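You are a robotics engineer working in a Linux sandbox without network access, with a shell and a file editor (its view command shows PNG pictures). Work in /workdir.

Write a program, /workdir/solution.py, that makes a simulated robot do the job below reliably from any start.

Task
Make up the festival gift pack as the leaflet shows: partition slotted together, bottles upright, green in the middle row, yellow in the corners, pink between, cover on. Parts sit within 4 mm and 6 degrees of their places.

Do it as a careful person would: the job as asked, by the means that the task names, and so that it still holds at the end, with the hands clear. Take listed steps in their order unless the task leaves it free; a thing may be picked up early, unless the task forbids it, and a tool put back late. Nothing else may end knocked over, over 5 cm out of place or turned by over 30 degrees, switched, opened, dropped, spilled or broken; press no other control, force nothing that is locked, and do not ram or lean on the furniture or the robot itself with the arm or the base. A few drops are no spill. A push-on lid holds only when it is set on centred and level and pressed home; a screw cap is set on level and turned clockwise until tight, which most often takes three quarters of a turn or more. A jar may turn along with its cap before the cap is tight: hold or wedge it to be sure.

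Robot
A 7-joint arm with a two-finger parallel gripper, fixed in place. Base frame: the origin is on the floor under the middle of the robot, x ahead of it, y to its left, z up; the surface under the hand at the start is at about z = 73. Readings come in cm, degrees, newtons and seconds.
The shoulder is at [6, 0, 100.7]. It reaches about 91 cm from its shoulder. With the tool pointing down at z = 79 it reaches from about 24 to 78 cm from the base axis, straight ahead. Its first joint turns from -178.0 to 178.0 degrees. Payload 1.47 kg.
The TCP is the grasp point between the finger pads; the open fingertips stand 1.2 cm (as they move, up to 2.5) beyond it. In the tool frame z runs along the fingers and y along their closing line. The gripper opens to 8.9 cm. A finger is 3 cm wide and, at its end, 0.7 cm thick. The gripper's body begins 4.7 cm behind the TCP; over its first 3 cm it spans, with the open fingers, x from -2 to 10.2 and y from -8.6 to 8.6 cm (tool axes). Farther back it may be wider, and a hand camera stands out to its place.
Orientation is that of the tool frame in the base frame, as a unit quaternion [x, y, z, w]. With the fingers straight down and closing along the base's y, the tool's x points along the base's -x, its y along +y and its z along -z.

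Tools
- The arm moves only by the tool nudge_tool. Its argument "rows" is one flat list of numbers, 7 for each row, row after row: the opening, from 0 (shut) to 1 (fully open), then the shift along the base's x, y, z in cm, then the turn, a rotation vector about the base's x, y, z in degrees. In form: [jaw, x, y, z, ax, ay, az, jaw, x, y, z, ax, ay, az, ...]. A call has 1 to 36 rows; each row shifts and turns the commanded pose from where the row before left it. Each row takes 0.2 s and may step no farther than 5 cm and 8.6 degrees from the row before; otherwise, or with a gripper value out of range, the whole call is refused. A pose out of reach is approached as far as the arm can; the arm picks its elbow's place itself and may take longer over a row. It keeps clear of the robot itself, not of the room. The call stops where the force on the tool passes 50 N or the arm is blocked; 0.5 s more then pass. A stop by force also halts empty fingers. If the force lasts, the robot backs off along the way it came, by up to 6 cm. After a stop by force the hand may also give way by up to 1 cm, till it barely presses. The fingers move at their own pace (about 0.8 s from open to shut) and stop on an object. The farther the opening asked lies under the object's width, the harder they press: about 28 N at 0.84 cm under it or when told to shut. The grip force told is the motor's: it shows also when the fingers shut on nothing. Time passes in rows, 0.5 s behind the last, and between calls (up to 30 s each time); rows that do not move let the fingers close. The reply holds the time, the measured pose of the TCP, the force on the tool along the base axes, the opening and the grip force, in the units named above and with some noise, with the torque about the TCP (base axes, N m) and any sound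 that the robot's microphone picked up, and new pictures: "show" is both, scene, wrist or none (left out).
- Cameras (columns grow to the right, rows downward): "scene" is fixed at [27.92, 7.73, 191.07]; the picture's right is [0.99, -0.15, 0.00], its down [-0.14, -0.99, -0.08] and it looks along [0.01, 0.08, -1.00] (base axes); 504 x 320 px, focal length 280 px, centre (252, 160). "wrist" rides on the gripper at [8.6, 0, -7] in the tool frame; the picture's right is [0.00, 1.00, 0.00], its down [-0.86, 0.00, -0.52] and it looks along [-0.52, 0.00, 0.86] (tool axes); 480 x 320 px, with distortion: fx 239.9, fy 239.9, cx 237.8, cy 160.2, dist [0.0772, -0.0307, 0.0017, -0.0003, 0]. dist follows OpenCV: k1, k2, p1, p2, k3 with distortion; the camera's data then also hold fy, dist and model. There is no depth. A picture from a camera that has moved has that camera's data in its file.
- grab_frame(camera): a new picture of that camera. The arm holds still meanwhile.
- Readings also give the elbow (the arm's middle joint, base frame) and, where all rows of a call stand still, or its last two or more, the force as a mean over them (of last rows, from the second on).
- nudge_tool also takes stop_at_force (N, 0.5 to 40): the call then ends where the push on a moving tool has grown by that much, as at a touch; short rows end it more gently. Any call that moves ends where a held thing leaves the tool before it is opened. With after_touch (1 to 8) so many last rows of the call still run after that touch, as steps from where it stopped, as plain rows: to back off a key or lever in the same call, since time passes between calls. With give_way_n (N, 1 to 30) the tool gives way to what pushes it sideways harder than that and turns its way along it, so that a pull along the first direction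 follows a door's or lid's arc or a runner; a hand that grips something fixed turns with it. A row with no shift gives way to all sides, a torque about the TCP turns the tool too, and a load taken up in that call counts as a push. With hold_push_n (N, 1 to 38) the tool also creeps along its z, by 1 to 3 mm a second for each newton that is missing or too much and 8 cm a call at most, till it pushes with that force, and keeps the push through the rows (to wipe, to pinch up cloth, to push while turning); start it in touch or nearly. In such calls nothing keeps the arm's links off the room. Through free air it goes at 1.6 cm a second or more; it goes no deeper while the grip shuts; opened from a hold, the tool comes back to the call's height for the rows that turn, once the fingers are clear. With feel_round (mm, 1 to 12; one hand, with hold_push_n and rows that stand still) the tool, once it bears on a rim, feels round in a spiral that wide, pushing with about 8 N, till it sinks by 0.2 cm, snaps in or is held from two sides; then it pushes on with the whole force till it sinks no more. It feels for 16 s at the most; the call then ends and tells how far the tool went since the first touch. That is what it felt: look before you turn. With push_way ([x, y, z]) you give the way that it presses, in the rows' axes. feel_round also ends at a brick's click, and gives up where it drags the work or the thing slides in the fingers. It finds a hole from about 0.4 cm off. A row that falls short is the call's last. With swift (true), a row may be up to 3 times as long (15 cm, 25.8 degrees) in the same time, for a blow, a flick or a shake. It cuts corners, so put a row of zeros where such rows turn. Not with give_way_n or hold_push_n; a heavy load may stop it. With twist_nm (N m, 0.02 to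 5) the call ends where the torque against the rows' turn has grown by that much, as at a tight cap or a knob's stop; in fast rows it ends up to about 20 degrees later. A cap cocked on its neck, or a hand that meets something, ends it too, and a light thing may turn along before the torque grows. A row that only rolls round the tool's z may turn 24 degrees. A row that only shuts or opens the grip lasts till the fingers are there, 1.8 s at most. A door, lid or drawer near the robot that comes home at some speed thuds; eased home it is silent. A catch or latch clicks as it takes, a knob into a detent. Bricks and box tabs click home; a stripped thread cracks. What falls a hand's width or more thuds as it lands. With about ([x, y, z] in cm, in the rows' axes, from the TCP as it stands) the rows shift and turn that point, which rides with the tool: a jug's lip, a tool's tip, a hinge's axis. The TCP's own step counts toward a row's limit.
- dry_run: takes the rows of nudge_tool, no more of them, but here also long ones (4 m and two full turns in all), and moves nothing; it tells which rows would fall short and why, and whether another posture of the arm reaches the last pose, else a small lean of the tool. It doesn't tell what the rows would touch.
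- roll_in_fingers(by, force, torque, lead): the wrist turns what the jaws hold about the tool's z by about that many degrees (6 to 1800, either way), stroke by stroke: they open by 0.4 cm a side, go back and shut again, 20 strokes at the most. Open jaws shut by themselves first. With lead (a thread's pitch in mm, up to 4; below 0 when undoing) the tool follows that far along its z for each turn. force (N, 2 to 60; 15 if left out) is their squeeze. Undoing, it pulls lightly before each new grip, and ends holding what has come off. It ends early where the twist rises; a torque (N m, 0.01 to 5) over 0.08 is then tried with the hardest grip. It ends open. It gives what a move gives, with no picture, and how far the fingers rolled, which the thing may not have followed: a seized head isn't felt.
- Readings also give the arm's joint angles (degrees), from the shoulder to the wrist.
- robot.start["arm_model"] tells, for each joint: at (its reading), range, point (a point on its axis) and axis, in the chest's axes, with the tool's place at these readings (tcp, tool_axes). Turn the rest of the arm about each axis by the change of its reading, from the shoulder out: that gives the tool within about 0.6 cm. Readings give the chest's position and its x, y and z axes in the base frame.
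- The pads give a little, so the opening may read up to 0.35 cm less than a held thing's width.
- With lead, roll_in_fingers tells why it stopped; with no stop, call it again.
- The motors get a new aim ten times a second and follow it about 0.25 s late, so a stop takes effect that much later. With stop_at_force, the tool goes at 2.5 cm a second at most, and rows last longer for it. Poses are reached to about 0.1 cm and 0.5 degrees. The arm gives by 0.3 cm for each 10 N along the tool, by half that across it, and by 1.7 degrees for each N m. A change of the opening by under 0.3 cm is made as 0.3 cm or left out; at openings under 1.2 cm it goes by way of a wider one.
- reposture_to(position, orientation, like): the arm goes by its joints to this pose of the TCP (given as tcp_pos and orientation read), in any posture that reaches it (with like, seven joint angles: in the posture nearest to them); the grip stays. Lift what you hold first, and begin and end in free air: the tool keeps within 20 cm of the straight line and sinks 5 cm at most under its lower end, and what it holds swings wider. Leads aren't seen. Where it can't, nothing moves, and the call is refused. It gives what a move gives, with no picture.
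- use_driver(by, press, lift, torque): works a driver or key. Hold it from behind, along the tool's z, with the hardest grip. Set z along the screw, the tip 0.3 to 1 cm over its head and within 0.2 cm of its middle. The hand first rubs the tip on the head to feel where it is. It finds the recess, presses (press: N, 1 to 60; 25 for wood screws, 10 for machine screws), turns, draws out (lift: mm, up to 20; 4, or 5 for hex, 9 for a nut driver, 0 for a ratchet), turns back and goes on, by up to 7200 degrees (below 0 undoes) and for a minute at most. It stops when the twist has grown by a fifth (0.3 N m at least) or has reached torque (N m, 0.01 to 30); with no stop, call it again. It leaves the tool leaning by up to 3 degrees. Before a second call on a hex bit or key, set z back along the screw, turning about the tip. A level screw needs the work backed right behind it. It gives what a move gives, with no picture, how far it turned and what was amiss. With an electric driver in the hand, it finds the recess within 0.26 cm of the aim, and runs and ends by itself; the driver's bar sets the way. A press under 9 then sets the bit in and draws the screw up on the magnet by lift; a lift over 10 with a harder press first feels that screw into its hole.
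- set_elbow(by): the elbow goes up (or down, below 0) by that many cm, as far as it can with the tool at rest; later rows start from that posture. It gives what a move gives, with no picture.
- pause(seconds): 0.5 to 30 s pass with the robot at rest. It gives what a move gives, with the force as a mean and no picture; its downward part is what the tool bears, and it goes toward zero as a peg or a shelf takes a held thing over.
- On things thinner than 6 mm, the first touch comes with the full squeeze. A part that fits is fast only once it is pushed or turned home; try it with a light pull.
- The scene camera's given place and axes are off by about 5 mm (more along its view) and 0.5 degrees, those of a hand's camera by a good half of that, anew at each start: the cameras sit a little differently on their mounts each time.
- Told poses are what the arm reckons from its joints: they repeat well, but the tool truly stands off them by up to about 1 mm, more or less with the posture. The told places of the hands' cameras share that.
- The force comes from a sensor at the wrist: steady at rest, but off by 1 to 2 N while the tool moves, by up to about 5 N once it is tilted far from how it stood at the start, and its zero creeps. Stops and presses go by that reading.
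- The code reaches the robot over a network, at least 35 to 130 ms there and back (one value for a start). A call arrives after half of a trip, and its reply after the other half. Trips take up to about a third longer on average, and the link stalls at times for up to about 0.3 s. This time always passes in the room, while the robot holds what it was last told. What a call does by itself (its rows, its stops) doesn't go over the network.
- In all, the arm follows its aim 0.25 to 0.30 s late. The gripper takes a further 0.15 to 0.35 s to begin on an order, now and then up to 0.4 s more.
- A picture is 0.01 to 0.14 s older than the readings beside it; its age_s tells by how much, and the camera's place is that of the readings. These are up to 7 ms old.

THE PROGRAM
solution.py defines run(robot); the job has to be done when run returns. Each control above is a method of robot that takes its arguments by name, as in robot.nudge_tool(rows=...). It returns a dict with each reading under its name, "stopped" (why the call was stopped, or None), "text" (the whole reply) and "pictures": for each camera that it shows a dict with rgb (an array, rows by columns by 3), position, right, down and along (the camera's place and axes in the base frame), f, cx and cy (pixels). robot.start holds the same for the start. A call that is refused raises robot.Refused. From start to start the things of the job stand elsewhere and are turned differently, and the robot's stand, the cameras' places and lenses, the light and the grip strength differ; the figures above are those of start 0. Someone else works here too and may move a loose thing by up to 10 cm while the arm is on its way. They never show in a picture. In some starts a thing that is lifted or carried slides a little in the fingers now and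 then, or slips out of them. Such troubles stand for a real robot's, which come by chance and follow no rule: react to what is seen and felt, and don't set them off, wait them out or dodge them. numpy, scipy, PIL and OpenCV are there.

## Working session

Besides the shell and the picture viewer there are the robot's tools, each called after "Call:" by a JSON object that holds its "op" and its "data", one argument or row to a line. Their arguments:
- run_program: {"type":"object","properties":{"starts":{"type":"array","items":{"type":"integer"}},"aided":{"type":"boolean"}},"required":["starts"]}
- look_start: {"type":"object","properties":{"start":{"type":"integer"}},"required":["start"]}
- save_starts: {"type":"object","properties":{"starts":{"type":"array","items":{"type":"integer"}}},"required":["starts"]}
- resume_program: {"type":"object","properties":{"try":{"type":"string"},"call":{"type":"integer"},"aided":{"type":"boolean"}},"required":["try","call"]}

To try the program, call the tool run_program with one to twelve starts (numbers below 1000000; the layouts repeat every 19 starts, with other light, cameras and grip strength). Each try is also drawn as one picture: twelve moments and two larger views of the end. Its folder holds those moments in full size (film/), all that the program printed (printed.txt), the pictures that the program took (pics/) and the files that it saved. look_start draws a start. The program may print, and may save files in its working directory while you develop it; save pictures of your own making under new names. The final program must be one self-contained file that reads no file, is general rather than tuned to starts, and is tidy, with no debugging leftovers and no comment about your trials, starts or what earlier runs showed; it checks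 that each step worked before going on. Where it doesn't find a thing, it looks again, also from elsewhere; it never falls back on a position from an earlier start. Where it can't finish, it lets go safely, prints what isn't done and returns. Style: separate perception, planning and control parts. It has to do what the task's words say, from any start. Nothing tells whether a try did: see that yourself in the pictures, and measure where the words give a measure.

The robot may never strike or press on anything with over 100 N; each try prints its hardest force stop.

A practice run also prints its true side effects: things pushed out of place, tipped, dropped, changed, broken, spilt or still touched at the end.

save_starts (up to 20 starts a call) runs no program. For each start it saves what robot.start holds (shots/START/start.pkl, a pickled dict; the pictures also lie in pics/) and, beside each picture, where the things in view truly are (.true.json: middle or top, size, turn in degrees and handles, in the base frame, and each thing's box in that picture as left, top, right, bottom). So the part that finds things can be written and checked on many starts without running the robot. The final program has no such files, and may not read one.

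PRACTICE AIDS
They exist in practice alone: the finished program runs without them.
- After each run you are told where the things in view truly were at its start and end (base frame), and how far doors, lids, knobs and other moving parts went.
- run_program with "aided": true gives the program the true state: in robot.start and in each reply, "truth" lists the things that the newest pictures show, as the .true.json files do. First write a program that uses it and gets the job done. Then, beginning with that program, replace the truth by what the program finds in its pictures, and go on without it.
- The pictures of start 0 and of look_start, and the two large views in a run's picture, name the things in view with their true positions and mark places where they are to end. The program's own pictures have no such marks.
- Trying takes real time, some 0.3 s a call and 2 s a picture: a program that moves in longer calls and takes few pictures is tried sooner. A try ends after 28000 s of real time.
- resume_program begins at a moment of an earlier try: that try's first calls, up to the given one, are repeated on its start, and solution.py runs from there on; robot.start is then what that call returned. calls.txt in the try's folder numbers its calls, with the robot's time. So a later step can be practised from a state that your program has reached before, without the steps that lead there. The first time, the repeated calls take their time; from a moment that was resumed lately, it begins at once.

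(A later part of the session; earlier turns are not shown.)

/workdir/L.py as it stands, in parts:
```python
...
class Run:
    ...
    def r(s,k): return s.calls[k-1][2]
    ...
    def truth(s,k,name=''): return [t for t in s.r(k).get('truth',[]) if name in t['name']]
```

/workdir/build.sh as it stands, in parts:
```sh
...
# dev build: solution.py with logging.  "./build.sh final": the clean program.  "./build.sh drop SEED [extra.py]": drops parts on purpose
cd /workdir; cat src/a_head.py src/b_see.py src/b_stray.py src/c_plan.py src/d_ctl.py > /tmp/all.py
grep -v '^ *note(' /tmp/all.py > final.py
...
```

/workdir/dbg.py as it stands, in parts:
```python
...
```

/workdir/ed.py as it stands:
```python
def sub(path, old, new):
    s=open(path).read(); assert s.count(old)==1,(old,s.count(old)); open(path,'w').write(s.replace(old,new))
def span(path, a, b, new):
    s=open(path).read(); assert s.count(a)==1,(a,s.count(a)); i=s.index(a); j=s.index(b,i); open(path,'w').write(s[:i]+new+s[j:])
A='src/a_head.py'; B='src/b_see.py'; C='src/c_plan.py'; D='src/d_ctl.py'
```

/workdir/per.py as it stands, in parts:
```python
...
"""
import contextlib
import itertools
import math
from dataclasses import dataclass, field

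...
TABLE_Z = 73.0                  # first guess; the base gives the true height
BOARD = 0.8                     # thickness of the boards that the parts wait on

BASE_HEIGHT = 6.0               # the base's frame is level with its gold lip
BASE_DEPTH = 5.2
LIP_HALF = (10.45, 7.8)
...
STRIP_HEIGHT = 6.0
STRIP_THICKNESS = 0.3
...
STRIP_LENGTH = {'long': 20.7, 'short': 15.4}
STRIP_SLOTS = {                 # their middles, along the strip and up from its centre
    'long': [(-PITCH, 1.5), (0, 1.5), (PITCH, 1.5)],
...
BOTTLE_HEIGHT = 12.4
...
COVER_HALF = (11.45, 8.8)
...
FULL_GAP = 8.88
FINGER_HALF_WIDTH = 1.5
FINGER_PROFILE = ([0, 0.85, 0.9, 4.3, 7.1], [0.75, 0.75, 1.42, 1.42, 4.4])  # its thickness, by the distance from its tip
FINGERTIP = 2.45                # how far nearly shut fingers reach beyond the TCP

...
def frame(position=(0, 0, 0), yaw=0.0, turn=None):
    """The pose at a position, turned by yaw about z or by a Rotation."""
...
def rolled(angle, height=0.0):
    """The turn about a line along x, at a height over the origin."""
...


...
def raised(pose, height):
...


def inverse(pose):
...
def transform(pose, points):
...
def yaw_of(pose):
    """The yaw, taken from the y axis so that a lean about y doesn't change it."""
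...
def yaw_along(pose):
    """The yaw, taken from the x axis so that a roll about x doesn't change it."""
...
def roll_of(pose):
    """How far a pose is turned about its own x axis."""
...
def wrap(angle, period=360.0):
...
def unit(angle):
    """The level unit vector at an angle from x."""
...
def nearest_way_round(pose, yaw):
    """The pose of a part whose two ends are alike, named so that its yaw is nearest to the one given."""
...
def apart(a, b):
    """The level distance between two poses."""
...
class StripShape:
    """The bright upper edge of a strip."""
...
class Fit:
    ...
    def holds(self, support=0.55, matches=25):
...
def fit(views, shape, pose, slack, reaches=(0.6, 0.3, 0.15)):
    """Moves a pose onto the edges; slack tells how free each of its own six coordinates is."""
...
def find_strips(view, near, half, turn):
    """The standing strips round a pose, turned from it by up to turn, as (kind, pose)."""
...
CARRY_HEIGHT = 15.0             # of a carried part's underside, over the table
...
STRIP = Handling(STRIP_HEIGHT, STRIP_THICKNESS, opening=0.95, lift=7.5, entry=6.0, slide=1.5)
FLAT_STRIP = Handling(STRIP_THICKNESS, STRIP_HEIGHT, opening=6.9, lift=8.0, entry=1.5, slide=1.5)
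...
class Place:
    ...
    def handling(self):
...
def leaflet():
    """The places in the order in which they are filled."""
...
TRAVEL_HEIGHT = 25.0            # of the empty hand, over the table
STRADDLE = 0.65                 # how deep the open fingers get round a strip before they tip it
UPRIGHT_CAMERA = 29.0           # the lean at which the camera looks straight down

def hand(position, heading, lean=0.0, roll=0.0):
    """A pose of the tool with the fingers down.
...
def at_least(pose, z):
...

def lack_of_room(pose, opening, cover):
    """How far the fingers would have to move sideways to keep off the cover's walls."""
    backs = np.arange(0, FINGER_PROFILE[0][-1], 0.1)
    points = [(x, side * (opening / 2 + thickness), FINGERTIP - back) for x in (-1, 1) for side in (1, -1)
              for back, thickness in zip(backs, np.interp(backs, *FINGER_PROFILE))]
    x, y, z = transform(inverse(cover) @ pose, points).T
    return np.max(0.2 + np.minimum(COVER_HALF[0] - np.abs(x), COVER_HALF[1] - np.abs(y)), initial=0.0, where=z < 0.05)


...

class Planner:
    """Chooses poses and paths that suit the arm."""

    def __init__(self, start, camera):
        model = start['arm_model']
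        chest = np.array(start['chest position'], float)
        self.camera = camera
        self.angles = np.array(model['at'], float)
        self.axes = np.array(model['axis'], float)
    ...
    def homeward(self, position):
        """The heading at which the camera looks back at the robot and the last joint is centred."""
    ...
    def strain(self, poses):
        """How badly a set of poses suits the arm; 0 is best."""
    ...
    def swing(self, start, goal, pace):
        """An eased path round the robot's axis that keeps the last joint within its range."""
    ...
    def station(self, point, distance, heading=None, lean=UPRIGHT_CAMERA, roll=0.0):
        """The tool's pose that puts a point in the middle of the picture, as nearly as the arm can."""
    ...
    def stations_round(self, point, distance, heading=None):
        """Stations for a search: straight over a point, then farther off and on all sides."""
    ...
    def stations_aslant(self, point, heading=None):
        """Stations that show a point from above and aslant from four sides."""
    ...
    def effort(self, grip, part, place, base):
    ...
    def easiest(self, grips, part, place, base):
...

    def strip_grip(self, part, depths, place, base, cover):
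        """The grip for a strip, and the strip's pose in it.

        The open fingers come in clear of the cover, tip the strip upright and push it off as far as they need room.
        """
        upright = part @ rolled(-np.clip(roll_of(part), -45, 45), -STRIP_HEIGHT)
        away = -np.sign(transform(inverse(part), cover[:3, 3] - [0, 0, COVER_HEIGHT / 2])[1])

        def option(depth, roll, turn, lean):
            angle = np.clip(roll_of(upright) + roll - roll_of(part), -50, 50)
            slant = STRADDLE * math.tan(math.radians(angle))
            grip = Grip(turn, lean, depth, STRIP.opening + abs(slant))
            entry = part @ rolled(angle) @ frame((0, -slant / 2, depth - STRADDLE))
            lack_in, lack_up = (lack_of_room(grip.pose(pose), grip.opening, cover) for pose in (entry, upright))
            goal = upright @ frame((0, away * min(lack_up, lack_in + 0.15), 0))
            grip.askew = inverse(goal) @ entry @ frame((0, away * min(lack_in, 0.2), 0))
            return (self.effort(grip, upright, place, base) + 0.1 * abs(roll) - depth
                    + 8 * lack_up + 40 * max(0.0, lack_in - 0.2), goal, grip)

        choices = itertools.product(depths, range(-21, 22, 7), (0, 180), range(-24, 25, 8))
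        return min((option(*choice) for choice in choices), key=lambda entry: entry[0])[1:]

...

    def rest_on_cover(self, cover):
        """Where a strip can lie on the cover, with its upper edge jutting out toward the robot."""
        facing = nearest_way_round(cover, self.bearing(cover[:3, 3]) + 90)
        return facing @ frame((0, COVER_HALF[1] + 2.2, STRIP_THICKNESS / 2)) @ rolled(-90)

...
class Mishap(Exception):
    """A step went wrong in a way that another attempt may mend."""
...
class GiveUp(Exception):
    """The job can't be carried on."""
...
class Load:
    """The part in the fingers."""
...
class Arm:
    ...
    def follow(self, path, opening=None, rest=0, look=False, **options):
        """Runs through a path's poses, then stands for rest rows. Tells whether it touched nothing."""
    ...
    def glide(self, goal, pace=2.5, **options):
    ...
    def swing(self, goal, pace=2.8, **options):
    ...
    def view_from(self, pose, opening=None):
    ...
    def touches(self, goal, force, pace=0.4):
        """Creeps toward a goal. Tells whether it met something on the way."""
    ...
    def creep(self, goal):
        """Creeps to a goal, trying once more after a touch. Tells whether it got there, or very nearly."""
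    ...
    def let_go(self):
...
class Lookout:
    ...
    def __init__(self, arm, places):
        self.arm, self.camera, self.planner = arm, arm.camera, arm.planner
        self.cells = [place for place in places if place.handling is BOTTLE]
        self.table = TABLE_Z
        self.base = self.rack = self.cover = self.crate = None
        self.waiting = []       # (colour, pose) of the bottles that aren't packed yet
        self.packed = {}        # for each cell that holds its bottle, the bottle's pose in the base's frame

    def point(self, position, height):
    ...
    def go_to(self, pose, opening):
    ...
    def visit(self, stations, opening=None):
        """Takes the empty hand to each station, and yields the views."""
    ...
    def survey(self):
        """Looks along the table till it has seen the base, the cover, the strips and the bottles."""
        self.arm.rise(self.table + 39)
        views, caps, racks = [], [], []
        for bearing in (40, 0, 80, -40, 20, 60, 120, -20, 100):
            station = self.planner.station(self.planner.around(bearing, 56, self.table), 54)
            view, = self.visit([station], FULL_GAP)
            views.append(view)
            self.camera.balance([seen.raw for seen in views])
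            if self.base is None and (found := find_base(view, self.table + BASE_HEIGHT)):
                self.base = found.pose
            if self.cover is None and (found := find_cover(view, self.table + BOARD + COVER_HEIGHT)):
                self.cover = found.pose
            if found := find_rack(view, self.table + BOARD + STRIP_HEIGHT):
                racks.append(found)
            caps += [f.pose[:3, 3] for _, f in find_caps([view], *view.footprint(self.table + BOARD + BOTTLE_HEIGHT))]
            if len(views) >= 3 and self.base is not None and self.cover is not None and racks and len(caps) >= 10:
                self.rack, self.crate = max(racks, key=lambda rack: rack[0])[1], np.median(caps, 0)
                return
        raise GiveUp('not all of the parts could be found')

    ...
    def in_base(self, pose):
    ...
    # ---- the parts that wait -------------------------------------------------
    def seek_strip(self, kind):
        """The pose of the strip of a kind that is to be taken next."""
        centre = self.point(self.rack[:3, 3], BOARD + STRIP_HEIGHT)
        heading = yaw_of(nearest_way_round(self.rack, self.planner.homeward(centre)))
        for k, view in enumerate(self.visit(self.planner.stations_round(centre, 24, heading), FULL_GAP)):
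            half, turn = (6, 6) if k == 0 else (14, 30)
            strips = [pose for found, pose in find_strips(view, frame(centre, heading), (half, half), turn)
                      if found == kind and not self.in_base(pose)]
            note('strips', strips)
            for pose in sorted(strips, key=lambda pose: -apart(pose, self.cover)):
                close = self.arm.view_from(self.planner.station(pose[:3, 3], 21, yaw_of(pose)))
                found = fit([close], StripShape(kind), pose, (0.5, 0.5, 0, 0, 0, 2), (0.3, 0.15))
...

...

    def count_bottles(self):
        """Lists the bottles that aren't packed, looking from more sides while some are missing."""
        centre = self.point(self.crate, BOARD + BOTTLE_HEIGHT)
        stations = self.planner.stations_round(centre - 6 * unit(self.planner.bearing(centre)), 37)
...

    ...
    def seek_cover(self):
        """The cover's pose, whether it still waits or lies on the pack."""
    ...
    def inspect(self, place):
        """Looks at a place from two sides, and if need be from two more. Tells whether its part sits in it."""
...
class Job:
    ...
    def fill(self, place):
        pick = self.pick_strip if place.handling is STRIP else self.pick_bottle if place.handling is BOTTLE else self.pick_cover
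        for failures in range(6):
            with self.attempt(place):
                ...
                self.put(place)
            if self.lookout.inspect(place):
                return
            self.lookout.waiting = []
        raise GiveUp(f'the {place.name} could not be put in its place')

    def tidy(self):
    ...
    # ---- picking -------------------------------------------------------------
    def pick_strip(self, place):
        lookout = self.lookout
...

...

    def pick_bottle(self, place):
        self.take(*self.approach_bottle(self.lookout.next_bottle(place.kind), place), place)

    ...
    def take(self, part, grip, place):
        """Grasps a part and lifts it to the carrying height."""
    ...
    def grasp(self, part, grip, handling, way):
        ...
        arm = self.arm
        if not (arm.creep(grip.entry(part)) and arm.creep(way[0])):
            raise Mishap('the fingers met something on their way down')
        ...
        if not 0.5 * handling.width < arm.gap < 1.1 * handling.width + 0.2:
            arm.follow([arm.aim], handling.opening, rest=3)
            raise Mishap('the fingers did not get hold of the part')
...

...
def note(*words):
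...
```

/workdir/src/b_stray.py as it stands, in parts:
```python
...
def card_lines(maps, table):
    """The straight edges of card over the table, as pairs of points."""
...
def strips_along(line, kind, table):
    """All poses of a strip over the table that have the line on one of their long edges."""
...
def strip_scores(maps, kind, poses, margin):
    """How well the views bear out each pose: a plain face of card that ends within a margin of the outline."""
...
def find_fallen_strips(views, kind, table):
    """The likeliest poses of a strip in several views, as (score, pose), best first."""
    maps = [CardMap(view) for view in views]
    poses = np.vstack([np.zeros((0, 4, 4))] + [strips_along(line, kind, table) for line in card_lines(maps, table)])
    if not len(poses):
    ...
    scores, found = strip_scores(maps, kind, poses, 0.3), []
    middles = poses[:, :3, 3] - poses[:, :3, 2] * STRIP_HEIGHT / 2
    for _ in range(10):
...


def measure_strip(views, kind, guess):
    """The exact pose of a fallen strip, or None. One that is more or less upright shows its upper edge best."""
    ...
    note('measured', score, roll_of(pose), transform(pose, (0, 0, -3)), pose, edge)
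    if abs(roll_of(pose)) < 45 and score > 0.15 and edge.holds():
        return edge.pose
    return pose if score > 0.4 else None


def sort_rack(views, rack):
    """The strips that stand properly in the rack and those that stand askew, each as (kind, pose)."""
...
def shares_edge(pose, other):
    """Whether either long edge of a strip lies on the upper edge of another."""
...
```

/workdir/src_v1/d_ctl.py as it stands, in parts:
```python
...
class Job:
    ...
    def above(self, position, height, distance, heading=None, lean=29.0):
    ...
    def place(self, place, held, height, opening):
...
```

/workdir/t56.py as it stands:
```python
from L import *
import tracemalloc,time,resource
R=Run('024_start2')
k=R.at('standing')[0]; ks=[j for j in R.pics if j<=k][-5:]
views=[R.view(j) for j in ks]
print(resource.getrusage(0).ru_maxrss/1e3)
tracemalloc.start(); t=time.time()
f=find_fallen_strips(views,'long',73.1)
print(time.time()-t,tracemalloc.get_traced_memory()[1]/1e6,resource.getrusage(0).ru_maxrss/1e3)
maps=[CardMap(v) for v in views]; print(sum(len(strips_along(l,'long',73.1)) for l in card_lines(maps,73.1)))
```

```bash
cd /workdir && cat > t57.py <<'EOF'
import glob,re
for f in sorted(glob.glob('runs/01[5689]_*/log.txt')+glob.glob('runs/023_*/log.txt')):
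    L=open(f).read().split('\n')
    for i,l in enumerate(L):
        if 'MISHAP the part slipped' in l:
            k=int(l.split()[0][1:])
            g=[x for x in L[:i] if ' gripped ' in x][-1]
            s=[x for x in L[:i] if x.startswith(f'   #{k} ')]
            print(f.split('/')[1],'gap',g.split()[2],'calls after grip',k-int(g.split()[0][1:]),s[0][3:150] if s else '')
EOF
python t57.py; head -40 /tmp/l3.txt
```

```text
015_start10 gap 0.29 calls after grip 1 #73 t=186.5 [3.21, 50.84, 86.99] gap 0.0 stop=stopped in row 6: the held thing left the tool; the commande []
015_start10 gap 0.29 calls after grip 1 #88 t=217.6 [3.64, 45.15, 94.93] gap 0.0 stop=stopped in row 14: the held thing left the tool; the command ['heard: thud']
015_start5 gap 0.29 calls after grip 1 #78 t=192.0 [10.83, 57.16, 87.89] gap 0.0 stop=stopped in row 7: the held thing left the tool; the commande []
015_start5 gap 0.29 calls after grip 1 #93 t=221.1 [12.4, 58.86, 87.46] gap 0.0 stop=stopped in row 6: the held thing left the tool; the commande []
016_start13 gap 0.27 calls after grip 1 #73 t=179.6 [5.92, 62.95, 88.1] gap 0.0 stop=stopped in row 7: the held thing left the tool; the commande []
016_start4 gap 2.89 calls after grip 1 #156 t=384.5 [47.16, 4.29, 92.89] gap 0.0 stop=stopped in row 6: the held thing left the tool; the commande []
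016_start4 gap 2.89 calls after grip 2 #174 t=423.9 [39.94, 31.03, 101.09] gap 0.0 stop=stopped in row 14: the held thing left the tool; the command ['heard: thud']
016_start4 gap 2.89 calls after grip 1 #282 t=700.1 [66.45, 18.43, 93.29] gap 0.0 stop=stopped in row 6: the held thing left the tool; the commande []
016_start9 gap 0.29 calls after grip 1 #22 t=60.6 [8.1, 62.85, 86.9] gap 0.0 stop=stopped in row 6: the held thing left the tool; the commande []
018_start24 gap 2.79 calls after grip 1 #141 t=356.9 [61.57, 38.82, 94.08] gap 0.0 stop=stopped in row 7: the held thing left the tool; the commande []
018_start24 gap 2.89 calls after grip 1 #237 t=590.8 [58.38, 9.96, 91.55] gap 0.0 stop=stopped in row 5: the held thing left the tool; the commande []
018_start24 gap 2.86 calls after grip 1 #255 t=629.5 [58.38, 9.96, 91.98] gap 0.0 stop=stopped in row 5: the held thing left the tool; the commande []
019_start33 gap 0.29 calls after grip 1 #22 t=57.9 [6.65, 68.46, 87.65] gap 0.0 stop=stopped in row 7: the held thing left the tool; the commande []
023_start13 gap 2.89 calls after grip 1 #142 t=351.0 [49.86, 30.92, 92.92] gap 0.0 stop=stopped in row 6: the held thing left the tool; the commande []
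023_start36 gap 0.27 calls after grip 1 #44 t=113.5 [11.54, 54.09, 87.19] gap 0.0 stop=stopped in row 6: the held thing left the tool; the commande []
023_start36 gap 2.88 calls after grip 1 #218 t=540.1 [72.34, 12.39, 95.39] gap 0.0 stop=stopped in row 7: the held thing left the tool; the commande []
023_start39 gap 0.28 calls after grip 2 #90 t=229.7 [24.81, 53.51, 94.83] gap 0.0 stop=stopped in row 13: the held thing left the tool; the command []
023_start39 gap 2.88 calls after grip 1 #325 t=820.5 [51.92, 19.73, 92.41] gap 0.0 stop=stopped in row 6: the held thing left the tool; the commande []
023_start9 gap 0.29 calls after grip 1 #63 t=159.3 [3.43, 57.83, 87.98] gap 0.0 stop=stopped in row 7: the held thing left the tool; the commande []
== runs/024_start3
#24 gripped 0.29 [0.4 0.03 0.91]
#26 DROPPED 4 (7.14 69.66 88.17)
#26 MISHAP the part slipped out of the fingers
#34 TRUTH ()
#43 standing 2: 2 long 3 short
#51 gripped 0.32 [0.42 0.04 0.89]
#70 gripped 0.32 [ 0.28 -0.02 1.4 ]
#72 DROPPED 5 (8.45 71.23 89.71)
#72 MISHAP the part slipped out of the fingers
#80 TRUTH ((long (6.50 70.00 77.30) -39.00 54) (short (5.00 68.00 76.80) -39.00 5))
#89 standing 1: 0 long 3 short
#89 fallen (<[ 5.01 68.09 79.09] yaw 140.9 tilt 52.5> <[ 5.03 68.1 78.72] yaw -39.2 tilt 52.2> <[ 4.95 68.08 79.04] yaw -37.9 tilt 58.2> <[ 7.85 71.64 75.94] yaw -39.2 tilt 57.0> <[ 7.56 71.
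#96 measured 0.70 -52.23 [ 6.46 70. 77.22] <[ 4.96 68.16 79.06] yaw 141.4 tilt 52.2> [[ 5.02 68.23 78.93] yaw 139.1 tilt 52.2 sup 0.42 n 204 sd [0. 0.02 0.01 0. 0.14 0.17]]
#96 raising <[ 7.46 71.27 81.34] yaw 141.1 tilt 7.2> -7.23 180 8 1.60 0.00 0.00
#102 gripped 0.36 [0.02 0.08 1.52]
#117 TRUTH ((long (8.50 72.00 75.70) -37.00 90) (short (32.20 51.20 73.90) -72.00 90))
#126 standing 1: 0 long 2 short
#126 fallen (<[ 6.77 69.67 75.76] yaw 113.3 tilt 89.6> <[ 6.78 69.67 75.74] yaw 136.5 tilt 89.1> <[ 6.76 69.67 75.79] yaw 144.3 tilt 88.7> <[ 6.78 69.7 75.49] yaw -33.9 tilt 81.0> <[10.3 74.
#133 measured 0.70 -85.07 [ 8.61 72.08 75.7 ] <[ 6.8 69.7 75.95] yaw 138.1 tilt 85.1> [[ 6.78 69.67 76.28] yaw 153.4 tilt 85.1 sup 0.44 n 213 sd [0. 0.04 0.01 0. 0.06 0.35]]
#138 MISHAP there is no room for the fingers round the fallen strip
#146 TRUTH ((long (8.50 72.00 75.70) -37.00 90) (short (32.20 51.20 73.90) -72.00 90))
#155 standing 1: 0 long 2 short
#155 fallen (<[ 6.77 69.67 75.79] yaw 128.8 tilt 89.2> <[ 6.78 69.66 75.77] yaw 136.3 tilt 88.8> <[ 6.78 69.67 75.78] yaw 142.6 tilt 87.8> <[ 6.73 69.68 75.87] yaw -23.1 tilt 89.4> <[ 6.76 6
#162 measured 0.71 -85.87 [ 8.6 72.08 75.7 ] <[ 6.79 69.7 75.92] yaw 137.0 tilt 85.9> [[ 6.77 69.67 76.26] yaw 157.2 tilt 85.9 sup 0.46 n 216 sd [0. 0.04 0.01 0. 0.05 0.33]]
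#167 MISHAP there is no room for the fingers round the fallen strip
#175 TRUTH ((long (8.50 72.00 75.70) -37.00 90) (short (32.20 51.20 73.90) -72.00 90))
#184 standing 1: 0 long 2 short
#184 fallen (<[ 6.77 69.66 75.76] yaw 94.1 tilt 89.7> <[ 6.76 69.66 75.77] yaw 89.6 tilt 89.8> <[ 6.77 69.66 75.76] yaw 106.8 tilt 89.5> <[ 6.74 69.67 75.79] yaw 145.2 tilt 89.2> <[10.3 74.4
#191 measured 0.72 -91.99 [ 8.57 72.03 75.79] <[ 6.75 69.65 75.69] yaw -18.0 tilt 88.0> [[ 6.76 69.66 76.06] yaw -58.5 tilt 88.0 sup 0.44 n 218 sd [0. 0.04 0.01 0. 0.05 0.32]]
#196 MISHAP there is no room for the fingers round the fallen strip
#204 TRUTH ((long (8.70 72.30 75.70) -37.00 90) (short (32.20 51.20 73.90) -72.00 90))
#213 standing 1: 0 long 2 short
#213 fallen (<[ 6.95 70.02 76.02] yaw -38.6 tilt 85.4> <[ 6.94 70.03 76.05] yaw 144.4 tilt 84.4> <[ 6.94 70.02 76.06] yaw -38.4 tilt 84.9> <[ 6.95 69.99 75.95] yaw 138.9 tilt 86.6> <[ 7.12 7
#220 measured 0.72 90.01 [ 8.77 72.33 75.78] <[ 6.95 69.95 75.78] yaw -128.1 tilt 90.0> [[ 6.93 69.92 75.82] yaw -128.0 tilt 90.0 sup 0.42 n 205 sd [0. 0.05 0.01 0. 0.06 0.37]]
#225 MISHAP there is no room for the fingers round the fallen strip
```

```bash
cd /workdir && cat > t58.py <<'EOF'
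from L import *
import sys
for name,k in (('015_start10',73),('015_start10',88),('015_start5',78),('015_start5',93),('016_start13',73),('016_start9',22),('019_start33',22),('023_start36',44),('023_start9',63),('023_start39',90)):
    try: R=Run(name)
    except Exception as e: print(name,e); continue
    def T(j): return [(t['name'][:5],t['centre'],t['yaw'],t['tilt']) for t in R.truth(j,'strip') if t['tilt']>1 or abs(t['centre'][2]-76.8)>0.1]
    js=[j for j in R.pics if j>k][:4]
    print(name,k,R.r(k)['tcp_pos'],[T(j) for j in js][-1], '|', open(R.d+'/printed.txt').read().strip().split('\n')[-1][:40])
EOF
python t58.py
```

```text
015_start10 [Errno 2] No such file or directory: '/workdir/runs/015_start10/start.pkl'
015_start10 [Errno 2] No such file or directory: '/workdir/runs/015_start10/start.pkl'
015_start5 [Errno 2] No such file or directory: '/workdir/runs/015_start5/start.pkl'
015_start5 [Errno 2] No such file or directory: '/workdir/runs/015_start5/start.pkl'
016_start13 [Errno 2] No such file or directory: '/workdir/runs/016_start13/start.pkl'
016_start9 [Errno 2] No such file or directory: '/workdir/runs/016_start9/start.pkl'
019_start33 22 [6.65, 68.46, 87.65] [('long ', [6.4, 69.1, 77.9], -48.0, 8)] | Not put in place: long strip, long strip
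023_start36 44 [11.54, 54.09, 87.19] [] | The gift pack is made up.
023_start9 63 [3.43, 57.83, 87.98] [] | The gift pack is made up.
023_start39 90 [24.81, 53.51, 94.83] [('short', [20.4, 56.9, 79.4], -42.0, 30)] | The gift pack is made up.
```

```bash
cd /workdir && grep -v "fallen (" /tmp/l0.txt | cut -c1-170 | head -64; grep -v "fallen (" /tmp/l5.txt | cut -c1-170| head -36; grep -v "fallen (" /tmp/l14.txt | cut -c1-170| sed -n 12,26p
```

```text
== runs/024_start0
#24 gripped 0.28 [-0. -0. 0.78]
#27 DROPPED 5 (21.67 45.09 94.89)
#27 MISHAP the part slipped out of the fingers
#35 TRUTH ((long (16.20 48.90 77.30) -48.00 44))
#43 standing 2: 0 long 4 short
#50 measured 0.72 42.23 [16.26 48.98 77.31] <[18.07 49.97 79.48] yaw 142.3 tilt 43.6> [[17.98 49.89 79.46] yaw 142.4 tilt 43.5 sup 0.42 n 229 sd [0. 0.01 0.01 0. 0.11 0.1
#50 raising <[15.27 47.05 81. ] yaw 131.6 tilt 12.0> 0.00 180 0 1.54 0.00 0.00
#55 MISHAP the fingers met something on their way down
#63 TRUTH ((long (16.30 48.90 77.30) -48.00 44))
#71 standing 2: 0 long 4 short
#78 measured 0.72 42.78 [16.27 49.02 77.3 ] <[18.1 50.04 79.45] yaw 142.3 tilt 44.1> [[18. 49.96 79.43] yaw 142.2 tilt 44.0 sup 0.44 n 248 sd [0. 0.01 0.01 0. 0.11 0.12]]
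#78 raising <[15.26 47.09 81.01] yaw 131.6 tilt 11.8> -0.00 180 0 1.55 -0.00 0.00
#84 gripped 0.00 [ 0.1 -0.03 1.49]
#85 MISHAP the fingers did not get hold of the part
#93 TRUTH ((long (14.50 47.60 77.10) -41.00 20))
#101 standing 2: 1 long 3 short
#115 measured 0.41 17.26 [14.46 47.6 77.05] <[15.3 48.04 79.9 ] yaw 141.2 tilt 18.5> [[15.31 48.06 79.86] yaw 141.1 tilt 18.5 sup 0.97 n 464 sd [0. 0.01 0.01 0. 0.08 0.04
#115 raising <[14.17 46.69 80.12] yaw 139.0 tilt 6.8> 0.00 180 0 1.15 0.00 0.00
#121 gripped 0.32 [ 0.1 -0.12 1.67]
#208 MISHAP the part does not go into its place
#220 TRUTH ()
#228 standing 2: 1 long 4 short
#252 gripped 0.28 [-0.06 -0.01 1.38]
#278 gripped 0.28 [ 0.03 -0.1 0.79]
#280 DROPPED 7 (13.36 47.33 93.90)
#280 MISHAP the part slipped out of the fingers
#288 TRUTH ((long (14.00 47.60 76.80) -41.00 11))
#296 standing 1: 0 long 4 short
#319 gripped 0.28 [0. 0.03 0.76]
#338 gripped 0.28 [-0. -0. 0.77]
#340 DROPPED 4 (3.67 49.97 88.17)
#340 MISHAP the part slipped out of the fingers
#348 TRUTH ()
#356 standing 3: 0 long 3 short
#364 gripped 0.28 [-0.02 -0.06 0.83]
#383 gripped 0.28 [ 0.02 -0.12 0.8 ]
#385 DROPPED 5 (5.05 51.55 89.24)
#385 MISHAP the part slipped out of the fingers
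#393 TRUTH ((short (5.90 52.80 78.00) -39.00 28))
#401 standing 2: 0 long 0 short
#408 measured 0.72 30.81 [ 5.89 52.88 78.05] <[ 6.87 54.06 80.62] yaw 140.6 tilt 30.8> [[ 6.68 53.83 80.6 ] yaw 140.6 tilt 30.8 sup 0.98 n 374 sd [0. 0.01 0.01 0. 0.14 0.
#408 raising <[ 4.73 51.45 81.45] yaw 140.7 tilt 0.2> 0.00 180 0 1.34 -0.00 0.00
#414 gripped 0.00 [-0.09 0.02 1.75]
#415 MISHAP the fingers did not get hold of the part
#423 TRUTH ()
#431 standing 2: 0 long 2 short
#439 gripped 0.28 [-0.04 -0.02 0.8 ]
#458 gripped 0.28 [-0.03 -0. 0.84]
#460 DROPPED 5 (6.59 53.81 89.22)
#460 MISHAP the part slipped out of the fingers
#468 TRUTH ((short (4.70 51.30 75.70) -39.00 90))
#476 standing 1: 0 long 0 short
#483 measured 0.72 88.09 [ 4.73 51.4 75.65] <[ 2.83 49.08 75.75] yaw -51.9 tilt 88.1> [[ 2.79 49.04 75.87] yaw -15.8 tilt 88.1 sup 0.47 n 185 sd [0. 0.02 0.01 0. 0.08 0.2
#488 edge touch False [-0.07 0.1 1.47] (-0.03 0.07 -0.01) [ 0.5 0.2 -0.1]
#489 edges 6.00 [ 0.4 0.15 -0.03]
#492 laid [ 0.09 -0.03 0.82]
#493 raising <[10.55 58.24 87.29] yaw -39.6 tilt 45.0> 45.00 0 0 1.60 -0.00 0.00
#499 gripped 0.00 [ 0.03 -0.05 1.1 ]
#500 MISHAP the fingers did not get hold of the part
#508 TRUTH ((short (12.70 60.60 82.90) -40.00 90))
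#528 standing 1: 0 long 0 short
#535 measured 0.64 92.34 [12.56 60.6 82.68] <[10.66 58.29 82.55] yaw 125.8 tilt 87.7> [[10.72 58.37 83. ] yaw 140.8 tilt 87.7 sup 0.50 n 194 sd [0. 0.02 0.01 0. 0.08 0.26
#539 edge touch True [ 0.11 -0.08 -0.66] (-0.09 0.09 0.00) [0.5 0.4 0.3]
== runs/024_start5
#24 gripped 0.29 [ 0.01 -0.05 0.75]
#26 DROPPED 6 (14.08 60.38 91.60)
#26 MISHAP the part slipped out of the fingers
#34 TRUTH ((long (14.90 61.40 78.00) -44.00 29))
#42 standing 2: 0 long 3 short
#49 measured 0.54 30.48 [15.06 61.6 78.11] <[16.1 62.71 80.69] yaw 135.0 tilt 30.5> [[15.93 62.53 80.59] yaw 135.3 tilt 30.5 sup 0.92 n 449 sd [0. 0.01 0.01 0. 0.12 0.08]
#49 raising <[13.79 60.36 81.42] yaw 135.5 tilt 0.4> 0.00 180 0 1.72 -19.52 0.21
#55 gripped 0.00 [ 0.17 -0.07 1.49]
#56 MISHAP the fingers did not get hold of the part
#64 TRUTH ()
#72 standing 2: 2 long 3 short
#80 gripped 0.29 [-0.09 0.17 0.79]
#102 gripped 0.33 [-0.08 -0.09 1.33]
#104 DROPPED 6 (15.58 62.14 92.07)
#104 MISHAP the part slipped out of the fingers
#112 TRUTH ()
#120 standing 1: 1 long 3 short
#128 gripped 0.33 [-0.04 -0.06 1.35]
#129 MISHAP the part slipped out of the fingers
#137 TRUTH ()
#145 standing 1: 1 long 3 short
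#153 gripped 0.29 [-0. -0.07 1.37]
#175 gripped 0.29 [-0.05 -0.01 0.83]
#177 DROPPED 9 (9.09 55.45 94.90)
#177 MISHAP the part slipped out of the fingers
#185 TRUTH ((short (10.30 56.20 78.00) -45.00 28))
#193 standing 3: 0 long 1 short
#200 measured 0.75 30.73 [10.45 56.28 78.03] <[11.54 57.36 80.6 ] yaw 135.2 tilt 30.7> [[11.35 57.17 80.55] yaw 135.3 tilt 30.7 sup 0.97 n 373 sd [0. 0.01 0.01 0. 0.16 0.
#200 raising <[ 9.19 54.99 81.39] yaw 135.3 tilt 0.1> -0.00 180 0 1.34 -0.00 0.00
#206 gripped 0.00 [0.03 0.02 1.59]
#207 MISHAP the fingers did not get hold of the part
#215 TRUTH ()
#223 standing 3: 0 long 3 short
#231 gripped 0.29 [-0.01 -0.02 0.82]
#250 MISHAP the fingers met something on their way down
#87 standing 1: 1 long 3 short
#95 gripped 0.31 [ 0.27 -0.04 1.45]
#114 gripped 0.28 [-0.04 0.02 0.78]
#117 DROPPED 5 (15.09 61.58 94.98)
#117 MISHAP the part slipped out of the fingers
#125 TRUTH ((short (10.60 62.30 76.80) -54.00 7))
#133 standing 3: 0 long 3 short
#141 gripped 0.28 [0.02 0.04 0.84]
#160 MISHAP the fingers met something on their way down
#168 TRUTH ((short (10.60 62.30 76.80) -54.00 7))
#176 standing 2: 0 long 2 short
#184 MISHAP the fingers met something on their way down
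#192 TRUTH ((short (10.60 62.30 76.80) -54.00 7))
#200 standing 2: 0 long 2 short
#208 MISHAP the fingers met something on their way down
```

```bash
cd /workdir && cp -r src src_v3pre && cat > e5.py <<'EOF'
from ed import *
S='src/b_stray.py'
# ---- head
sub(A, "FINGER_PROFILE = ([0, 0.85, 0.9, 4.3, 7.1], [0.75, 0.75, 1.42, 1.42, 4.4])  # its thickness, by the distance from its tip\n",
"""FINGER_PROFILE = ([0, 0.85, 0.9, 4.3, 7.1],             # distances from its tip,
                  [0.75, 0.75, 1.42, 1.42, 4.4],        # its thickness there
                  [FINGER_HALF_WIDTH] * 2 + [1.0] * 3)  # and half its width
""")
sub(A, "STRIP_SLOTS = {", "STRIP_HOLDS = {                 # where along a strip the fingers fit into the pack with it\n    'long': (0, 4.5, -4.5, 9.3, -9.3),\n    'short': (0, 5.2, -5.2),\n}\nSTRIP_SLOTS = {")
sub(A, "BOARD = 0.8                     # thickness of the boards that the parts wait on\n", "BOARD = 0.8                     # thickness of the boards that the parts wait on\nCOMB = 1.5                      # height of the rack's teeth\n")
sub(A, "import contextlib\n", "import contextlib\nimport functools\n")
sub(A, "from dataclasses import dataclass, field", "from dataclasses import dataclass, replace")
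# ---- stray
span(S, "    poses = np.vstack([np.zeros((0, 4, 4))]", "    middles = poses", '''    candidates = []
    for line in card_lines(maps, table):
        poses = strips_along(line, kind, table)
        if len(poses):
            scores = strip_scores(maps, kind, poses, 0.3)
            candidates += [(scores[k], poses[k]) for k in scores.argsort()[-50:]]
    if not candidates:
        return []
    (scores, poses), found = map(np.array, zip(*candidates)), []
''')
sub(S, "    if abs(roll_of(pose)) < 45 and score > 0.15 and edge.holds():\n        return edge.pose\n",
"""    if abs(roll_of(pose)) < 60 and edge.holds(0.4 if score > 0.4 else 0.55) and score > 0.15:
        ends = fit(views, StripShape(kind), edge.pose, (0.3, 0, 0, 0, 0, 0), (0.3, 0.15))
        note('ends', ends, (inverse(edge.pose) @ ends.pose)[0, 3])
        return ends.pose if ends.holds() else edge.pose
""")
# ---- plan
sub(C, "STRADDLE = 0.65                 # how deep the open fingers get round a strip before they tip it\n", "")
sub(C, "UPRIGHT_CAMERA = 29.0 ", "MARGIN = 0.15                   # between the hand and what it passes\nUPRIGHT_CAMERA = 29.0 ")
span(C, "def lack_of_room(pose, opening, cover):", "class Planner:", '''@functools.lru_cache
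def hand_points(opening):
    """Points all over the fingers and the front of the gripper's body, in the tool's frame."""
    knots, thicknesses, widths = FINGER_PROFILE
    backs = np.union1d(knots, np.arange(4.3, 7.1, 0.3))
    fingers = [(x * width, side * (opening / 2 + share * thickness), FINGERTIP - back)
               for back, thickness, width in zip(backs, np.interp(backs, knots, thicknesses), np.interp(backs, knots, widths))
               for x in (-1, 0, 1) for side in (1, -1) for share in np.linspace(0, 1, 5)]
    body = itertools.product((-2, 2, 6, 10.2), np.linspace(-1, 1, 7) * min(8.6, opening / 2 + 5.2), (-4.7, -7.7))
    return np.array(fingers + list(body))


class Obstacles:
    """Things that stand in the hand's way, each given by the pose and the half sizes of its top."""

    def __init__(self, blocks):
        self.inverses = inverse(np.array([pose for pose, _ in blocks]))
        self.halves = np.array([half for _, half in blocks])

    def room(self, pose, opening):
        """How far the hand keeps from them all, up to MARGIN."""
        poses = self.inverses @ pose
        points = poses[:, :3, :3] @ hand_points(opening).T + poses[:, :3, 3:]
        return min(MARGIN, np.maximum((np.abs(points[:, :2]) - self.halves[..., None]).max(1), points[:, 2]).min())


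@dataclass
class Grip:
    """How the hand takes a part from above."""
    turn: float                 # the hand's heading in the part's frame
    lean: float
    depth: float                # of the middle of the fingertips, under the part's top
    opening: float
    along: float = 0.0          # from the part's middle
    lead_in: tuple = ()         # moves, in the part's frame, that give the poses by which the open fingers come in

    def pose(self, part):
        return part @ hand((self.along, 0, -self.depth), self.turn, self.lean) @ frame((0, 0, -FINGERTIP))

    def way_in(self, part):
        return [self.pose(part @ move) for move in self.lead_in] + [self.pose(part)]

    def hover(self, part, height):
        """The pose from which the fingers set out."""
        return self.pose(part @ (*self.lead_in, frame())[0] @ frame((0, 0, height)))


''')
span(C, "    def strip_grip(self, part, depths, place, base, cover):", "    def rest_on_cover(", '''    def strip_grip(self, part, place, base, obstacles):
        """The grip for a strip and the strip's pose in it, or None if the fingers have no room.

        Where they must, the open fingers come in askew and only part way, tip the strip up and push it aside.
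        """
        options = []
        for roll in {np.clip(roll_of(part), -limit, limit) for limit in (0, 15, 30, 45)}:
            tipped = part @ rolled(roll - roll_of(part), -STRIP_HEIGHT)
            plain = self.easiest([Grip(turn, lean, 1.7, STRIP.opening) for turn in (0, 180) for lean in range(-24, 25, 8)],
                                 tipped, place, base)
            cost = 0.2 * self.effort(plain, tipped, place, base) + 0.1 * abs(roll - roll_of(part))
            for choice in itertools.product(STRIP_HOLDS[place.kind], (1.7, 1.15, 0.85), (0.65, 1.15, 1.7), range(-21, 22, 7),
                                            (0, 0.1, -0.1, 0.25, -0.25, 0.4, -0.4, 0.55, -0.55)):
                along, depth, straddle, askew, aside = choice
                if straddle <= depth and abs(roll + askew - roll_of(part)) < 55:
                    options.append((cost + 0.8 * abs(along) - depth - 0.5 * straddle + 0.1 * abs(askew) + 3 * abs(aside),
                                    tipped, plain, choice))
        best, most_room = None, -0.05
        for _, tipped, plain, (along, depth, straddle, askew, aside) in sorted(options, key=lambda option: option[0]):
            angle = roll_of(tipped) + askew - roll_of(part)
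            slant = straddle * math.tan(math.radians(angle))
            goal, shallow = tipped @ frame((0, aside, 0)), frame((0, 0, depth - straddle))
            entry = part @ rolled(angle) @ frame((0, np.clip(aside / 2, -0.2, 0.2) - slant / 2, 0)) @ shallow
            grip = replace(plain, depth=depth, opening=STRIP.opening + abs(slant), along=along,
                           lead_in=(inverse(goal) @ entry, shallow))
            room = min(obstacles.room(grip.pose(pose), grip.opening) for pose in (entry, goal))
            if room > most_room + 0.02:
                best, most_room = (goal, grip), room
            if room >= MARGIN:
                break
        return best

    def edge_grip(self, face, rest, obstacles):
        """The grip across a lying strip's width by which it can also be laid down at the pose rest, or None."""
        grips = [Grip(turn, lean, 0.0, FLAT_STRIP.opening, along)
                 for turn in (0, 180) for lean in range(-24, 25, 8) for along in range(-6, 7, 2)]
        return min((grip for grip in grips if obstacles.room(grip.hover(face, -0.3), grip.opening) > 0), default=None,
                   key=lambda grip: (0.5 * abs(grip.lean) + abs(grip.along)
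                                     + self.strain([grip.pose(face), raised(grip.pose(rest), 8)])))

''')
# ---- control
sub(D, "        self.base = self.rack = self.cover = self.crate = None\n", "        self.base = self.rack = self.cover = None\n        self.crate = []         # where caps were seen at first\n        self.racked = []        # (kind, pose) of the strips that were last seen in the rack\n        self.slotted = []       # the places that hold their strips\n")
sub(D, "max(racks, key=lambda rack: rack[0])[1], np.median(caps, 0)", "max(racks, key=lambda rack: rack[0])[1], caps")
sub(D, "centre = self.point(self.crate, BOARD + BOTTLE_HEIGHT)", "centre = self.point(np.median(self.crate, 0), BOARD + BOTTLE_HEIGHT)")
span(D, "    def seek_strip(self, kind):", "    def count_bottles(self):", '''    def obstacles(self, strip, floor):
        """What stands round a strip, and a floor at a height over the table."""
        strips = [(kind, pose) for kind, pose in self.racked if not shares_edge(strip, pose)]
        strips += [(place.kind, self.base @ place.pose) for place in self.slotted]
        walls = [(self.base @ frame(unit(90 * side) * (LIP_HALF[side % 2] + 0.35), 90 * side), (0.35, LIP_HALF[1 - side % 2] + 0.7))
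                 for side in range(4)]
        return Obstacles([(frame(self.point(strip[:3, 3], floor)), (99, 99)), (self.cover, COVER_HALF)] + walls
                         + [(pose, (STRIP_LENGTH[kind] / 2, STRIP_THICKNESS / 2)) for kind, pose in strips]
                         + [(frame(cap), (3, 3)) for cap in self.crate if apart(frame(cap), strip) < 30])

    def standing_strips(self, kind):
        """Yields the poses of the strips of a kind in the rack, in the order in which they are best taken."""
        centre = self.point(self.rack[:3, 3], BOARD + STRIP_HEIGHT)
        heading = yaw_of(nearest_way_round(self.rack, self.planner.homeward(centre)))
        for k, view in enumerate(self.visit(self.planner.stations_round(centre, 24, heading), FULL_GAP)):
            half, turn = (6, 6) if k == 0 else (14, 30)
            self.racked = [strip for strip in find_strips(view, frame(centre, heading), (half, half), turn)
                           if not self.in_base(strip[1])]
            note('strips', self.racked)
            for pose in sorted((pose for other, pose in self.racked if other == kind), key=lambda pose: -apart(pose, self.cover)):
                close = self.arm.view_from(self.planner.station(pose[:3, 3], 21, yaw_of(pose)))
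                found = fit([close], StripShape(kind), pose, (0.5, 0.5, 0, 0, 0, 2), (0.3, 0.15))
                note('strip', found)
                if found.holds(0.4):
                    yield found.pose

    def seek_fallen_strip(self, kind, count):
        """The pose of a strip that has fallen; None if count of its kind stand in the rack, or if none is found."""
        rack, base = self.rack[:3, 3], self.base[:3, 3]
        known = None
        for spot in (rack, (rack + base) / 2, base):
            views = list(self.visit(self.planner.stations_aslant(self.point(spot, 4)), FULL_GAP))
            guesses = []
            if known is None:
                self.racked, askew = sort_rack(views, frame(self.point(rack, BOARD + STRIP_HEIGHT), yaw_of(self.rack)))
                note('standing', count, ' '.join(k for k, _ in self.racked))
                if sum(other == kind for other, _ in self.racked) >= count:
                    return None
                known = [pose for _, pose in self.racked] + [self.base @ place.pose for place in self.slotted]
                guesses = [pose for other, pose in askew if other == kind]
            guesses = [pose for score, pose in find_fallen_strips(views, kind, self.table) if score > 0.3] + guesses
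            note('fallen', guesses)
            for pose in [pose for pose in guesses if not any(shares_edge(pose, other) for other in known)][:3]:
                middle = transform(pose, (0, 0, -STRIP_HEIGHT / 2))
                heading = self.planner.homeward(middle) + wrap(yaw_along(pose) - self.planner.homeward(middle), 180)
                pose = measure_strip(list(self.visit(self.planner.stations_aslant(middle, heading))), kind, pose)
                if pose is not None and not any(shares_edge(pose, other) for other in known):
                    return pose
        return None

''')
sub(D, '''            if self.lookout.inspect(place):
                return
''', '''            if self.lookout.inspect(place):
                if place.handling is STRIP:
                    self.lookout.slotted.append(place)
                return
''')
sub(D, "for failures in range(6):", "for failures in range(8):")
span(D, "    def pick_strip(self, place):", "    def pick_bottle(self, place):", '''    def strip_grip(self, part, place):
        return self.planner.strip_grip(part, place, self.lookout.base, self.lookout.obstacles(part, BOARD + COMB))

    def pick_strip(self, place):
        for seen in self.lookout.standing_strips(place.kind):
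            if plan := self.strip_grip(seen, place):
                break
        else:
            raise Mishap(f'no {place.name} stands free in the rack')
        part, grip = plan
        view = self.arm.view_from(grip.hover(part, 5.6), grip.opening)
        found = fit([view], StripShape(place.kind), seen, (0, 0.3, 0, 0, 0, 0), (0.3, 0.15))
        note('strip hover', grip.lean, grip.depth, grip.lead_in[1][2, 3], roll_of(grip.lead_in[0]), (inverse(seen) @ part)[1, 3], grip.along, found)
        if not found.holds(0.5):
            raise Mishap('the strip is no longer where it was')
        self.take(found.pose @ inverse(seen) @ part, grip, place)

    def pick_fallen_strip(self, place):
        """Takes up a strip of the place's kind that has fallen. Tells whether there was one."""
        self.lookout.seek_cover()
        seen = self.lookout.seek_fallen_strip(place.kind, sum(other.kind == place.kind for other in self.to_do))
        if seen is None:
            return False
        plan = self.strip_grip(seen, place)
        if plan is None and 45 < abs(roll_of(seen)) < 135:
            plan = self.strip_grip(self.lay_on_cover(seen), place)
        if plan is None:
            raise GiveUp('a strip has fallen where the fingers cannot get round it')
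        part, grip = plan
        note('raising', part, roll_of(part), 'lean', grip.lean, 'depth', grip.depth, grip.lead_in[1][2, 3], 'askew', roll_of(grip.lead_in[0]), 'along', grip.along, grip.opening)
        self.lookout.go_to(grip.hover(part, 10), grip.opening)
        self.take(part, grip, place)
        return True

    def lay_on_cover(self, part):
        """Takes a lying strip by its edges and lays it where the fingers can get round it. Returns its new pose."""
        arm, lookout = self.arm, self.lookout
        to_face = frame((0, 0, -STRIP_HEIGHT / 2)) @ rolled(-math.copysign(90, roll_of(part)))
        face, rest = part @ to_face, self.planner.rest_on_cover(lookout.cover)
        rest = rest if roll_of(rest) * roll_of(part) > 0 else rest @ frame(yaw=180)
        grip = self.planner.edge_grip(face, rest @ to_face, lookout.obstacles(part, -5))
        if grip is None:
            raise GiveUp('a strip has fallen where the fingers cannot get round it')
        lookout.go_to(grip.hover(face, 12), grip.opening)
        if not arm.creep(grip.hover(face, 0.8)):
            raise Mishap('the fingers met something on their way down')
        touched = arm.touches(grip.hover(face, -1.1), 3.0, 0.15)
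        note('edge touch', touched, grip.lean, grip.along, (inverse(grip.pose(face)) @ arm.pose)[:3, 3], arm.reply['torque'], arm.force)
        start = arm.aim
        arm.follow([start], 0.0, rest=4)
        note('edges', arm.gap, arm.force)
        if abs(arm.gap - STRIP_HEIGHT) > 0.5:
            arm.follow([start], FLAT_STRIP.opening, rest=3)
            raise Mishap('the fingers did not get hold of the fallen strip')
        held = inverse(arm.pose) @ part
        held[1, 3] -= transform(held, (0, 0, -STRIP_HEIGHT / 2))[1]
        clear = at_least(start, lookout.table + CARRY_HEIGHT + 4)
        arm.load = Load(FLAT_STRIP, held, [start, clear, clear, clear])
        arm.glide(clear, 1.2)
        seat = rest @ inverse(held)
        arm.swing(at_least(seat, clear[2, 3]), 2.0, rest=2)
        if not arm.touches(raised(seat, -0.6), 3.0, 0.25):
            raise Mishap('the cover is no longer where it was')
        note('laid', (arm.pose - seat)[:3, 3])
        arm.let_go()
        return rest

''')
sub(D, "if not (arm.creep(grip.entry(part)) and arm.creep(way[0])):", "if not all(arm.creep(pose) for pose in grip.way_in(part)):")
sub(D, "arm.follow([arm.aim], handling.opening, rest=3)", "arm.follow([arm.aim], grip.opening, rest=3)")
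EOF
python e5.py && ./build.sh && cat > t52.py <<'EOF'
from L import *
import time
R=Run('024_start8'); pl=Planner(R.start,R.cam)
cover=frame((61.3,47.9,82.8),78.3); n=unit(-11.7); base=frame((56.9,15.6,79),-16)
def at(gap,z,roll=0): return frame(cover[:3,3]-(8.8+gap)*n+[0,0,z-82.8],78.3)@rolled(roll)
print('gap roll | turn lean depth straddle opening along | goal in part frame, roll | entry roll')
for gap,roll,z,nb in ((2.0,0,79.8,[6.6]),(1.65,0,79.8,[6.6]),(4.3,0,79.8,[2,6.6]),(3.95,0,79.8,[2,6.6]),(4.65,0,79.8,[2,6.6]),(2.5,30,80.6,[2,6.6]),(6.2,-30,80.6,[2,6.6]),(0.15,20,81.2,[6.6]),(6.4,-52,79.0,[6.6,8.9]),(2,3,80.9,[6.6]),(2.2,-90,82.95,[2,6.6]),(14,-90,73.15,[2,6.6])):
    t=time.time(); part=at(gap,z,roll)
    ob=Obstacles([(frame((0,0,75.3)),(99,99)),(cover,COVER_HALF)]+[(at(g,79.8),(10.35 if g<5 else 7.7,0.15)) for g in nb])
    p=pl.strip_grip(part,leaflet()[0],base,ob)
    if p is None: print(gap,roll,None,f'{time.time()-t:.1f}s'); continue
    u,g=p
    print(gap,roll,'|',g.turn,g.lean,g.depth,round(g.depth-g.lead_in[1][2,3],2),round(g.opening,2),g.along,'|',(inverse(part)@u)[:3,3],round(roll_of(u)),'|',round(roll_of(u@g.lead_in[0])),f'{time.time()-t:.1f}s')
EOF
python t52.py; sed -i 's/^print(resource.*//; s/^maps=.*//' t56.py; python t56.py
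```

```text
gap roll | turn lean depth straddle opening along | goal in part frame, roll | entry roll
2.0 0 | 180 0 1.15 1.15 0.95 0 | [0.  0.1 0. ] 0 | 0 0.0s
1.65 0 | 180 0 1.15 0.65 1.2 0 | [0.   0.55 0.  ] 0 | -21 0.1s
4.3 0 | 180 0 1.7 1.7 0.95 0 | [0. 0. 0.] 0 | 0 0.0s
3.95 0 | 180 0 1.7 0.65 0.95 0 | [0.   0.25 0.  ] 0 | 0 0.0s
4.65 0 | 180 0 1.7 0.65 0.95 0 | [ 0.   -0.25  0.  ] 0 | 0 0.0s
2.5 30 | 180 0 1.15 0.65 1.33 0 | [ 0.   3.  -0.8] 0 | 0 0.2s
6.2 -30 | 180 0 1.15 0.65 1.31 0 | [ 0.   -1.55 -0.2 ] -15 | -1 0.1s
0.15 20 None 1.1s
6.4 -52 | 180 0 1.7 1.7 3.05 0 | [-0.   -3.53 -1.15] -15 | -1 0.2s
2 3 | 180 8 1.7 1.7 0.95 0 | [0. 0. 0.] 3 | 3 0.0s
2.2 -90 | 180 0 1.7 1.7 2.65 0 | [ 0.   -4.24 -1.76] -45 | -45 0.0s
14 -90 None 0.5s
19.184255123138428 40.468712 188.384
```

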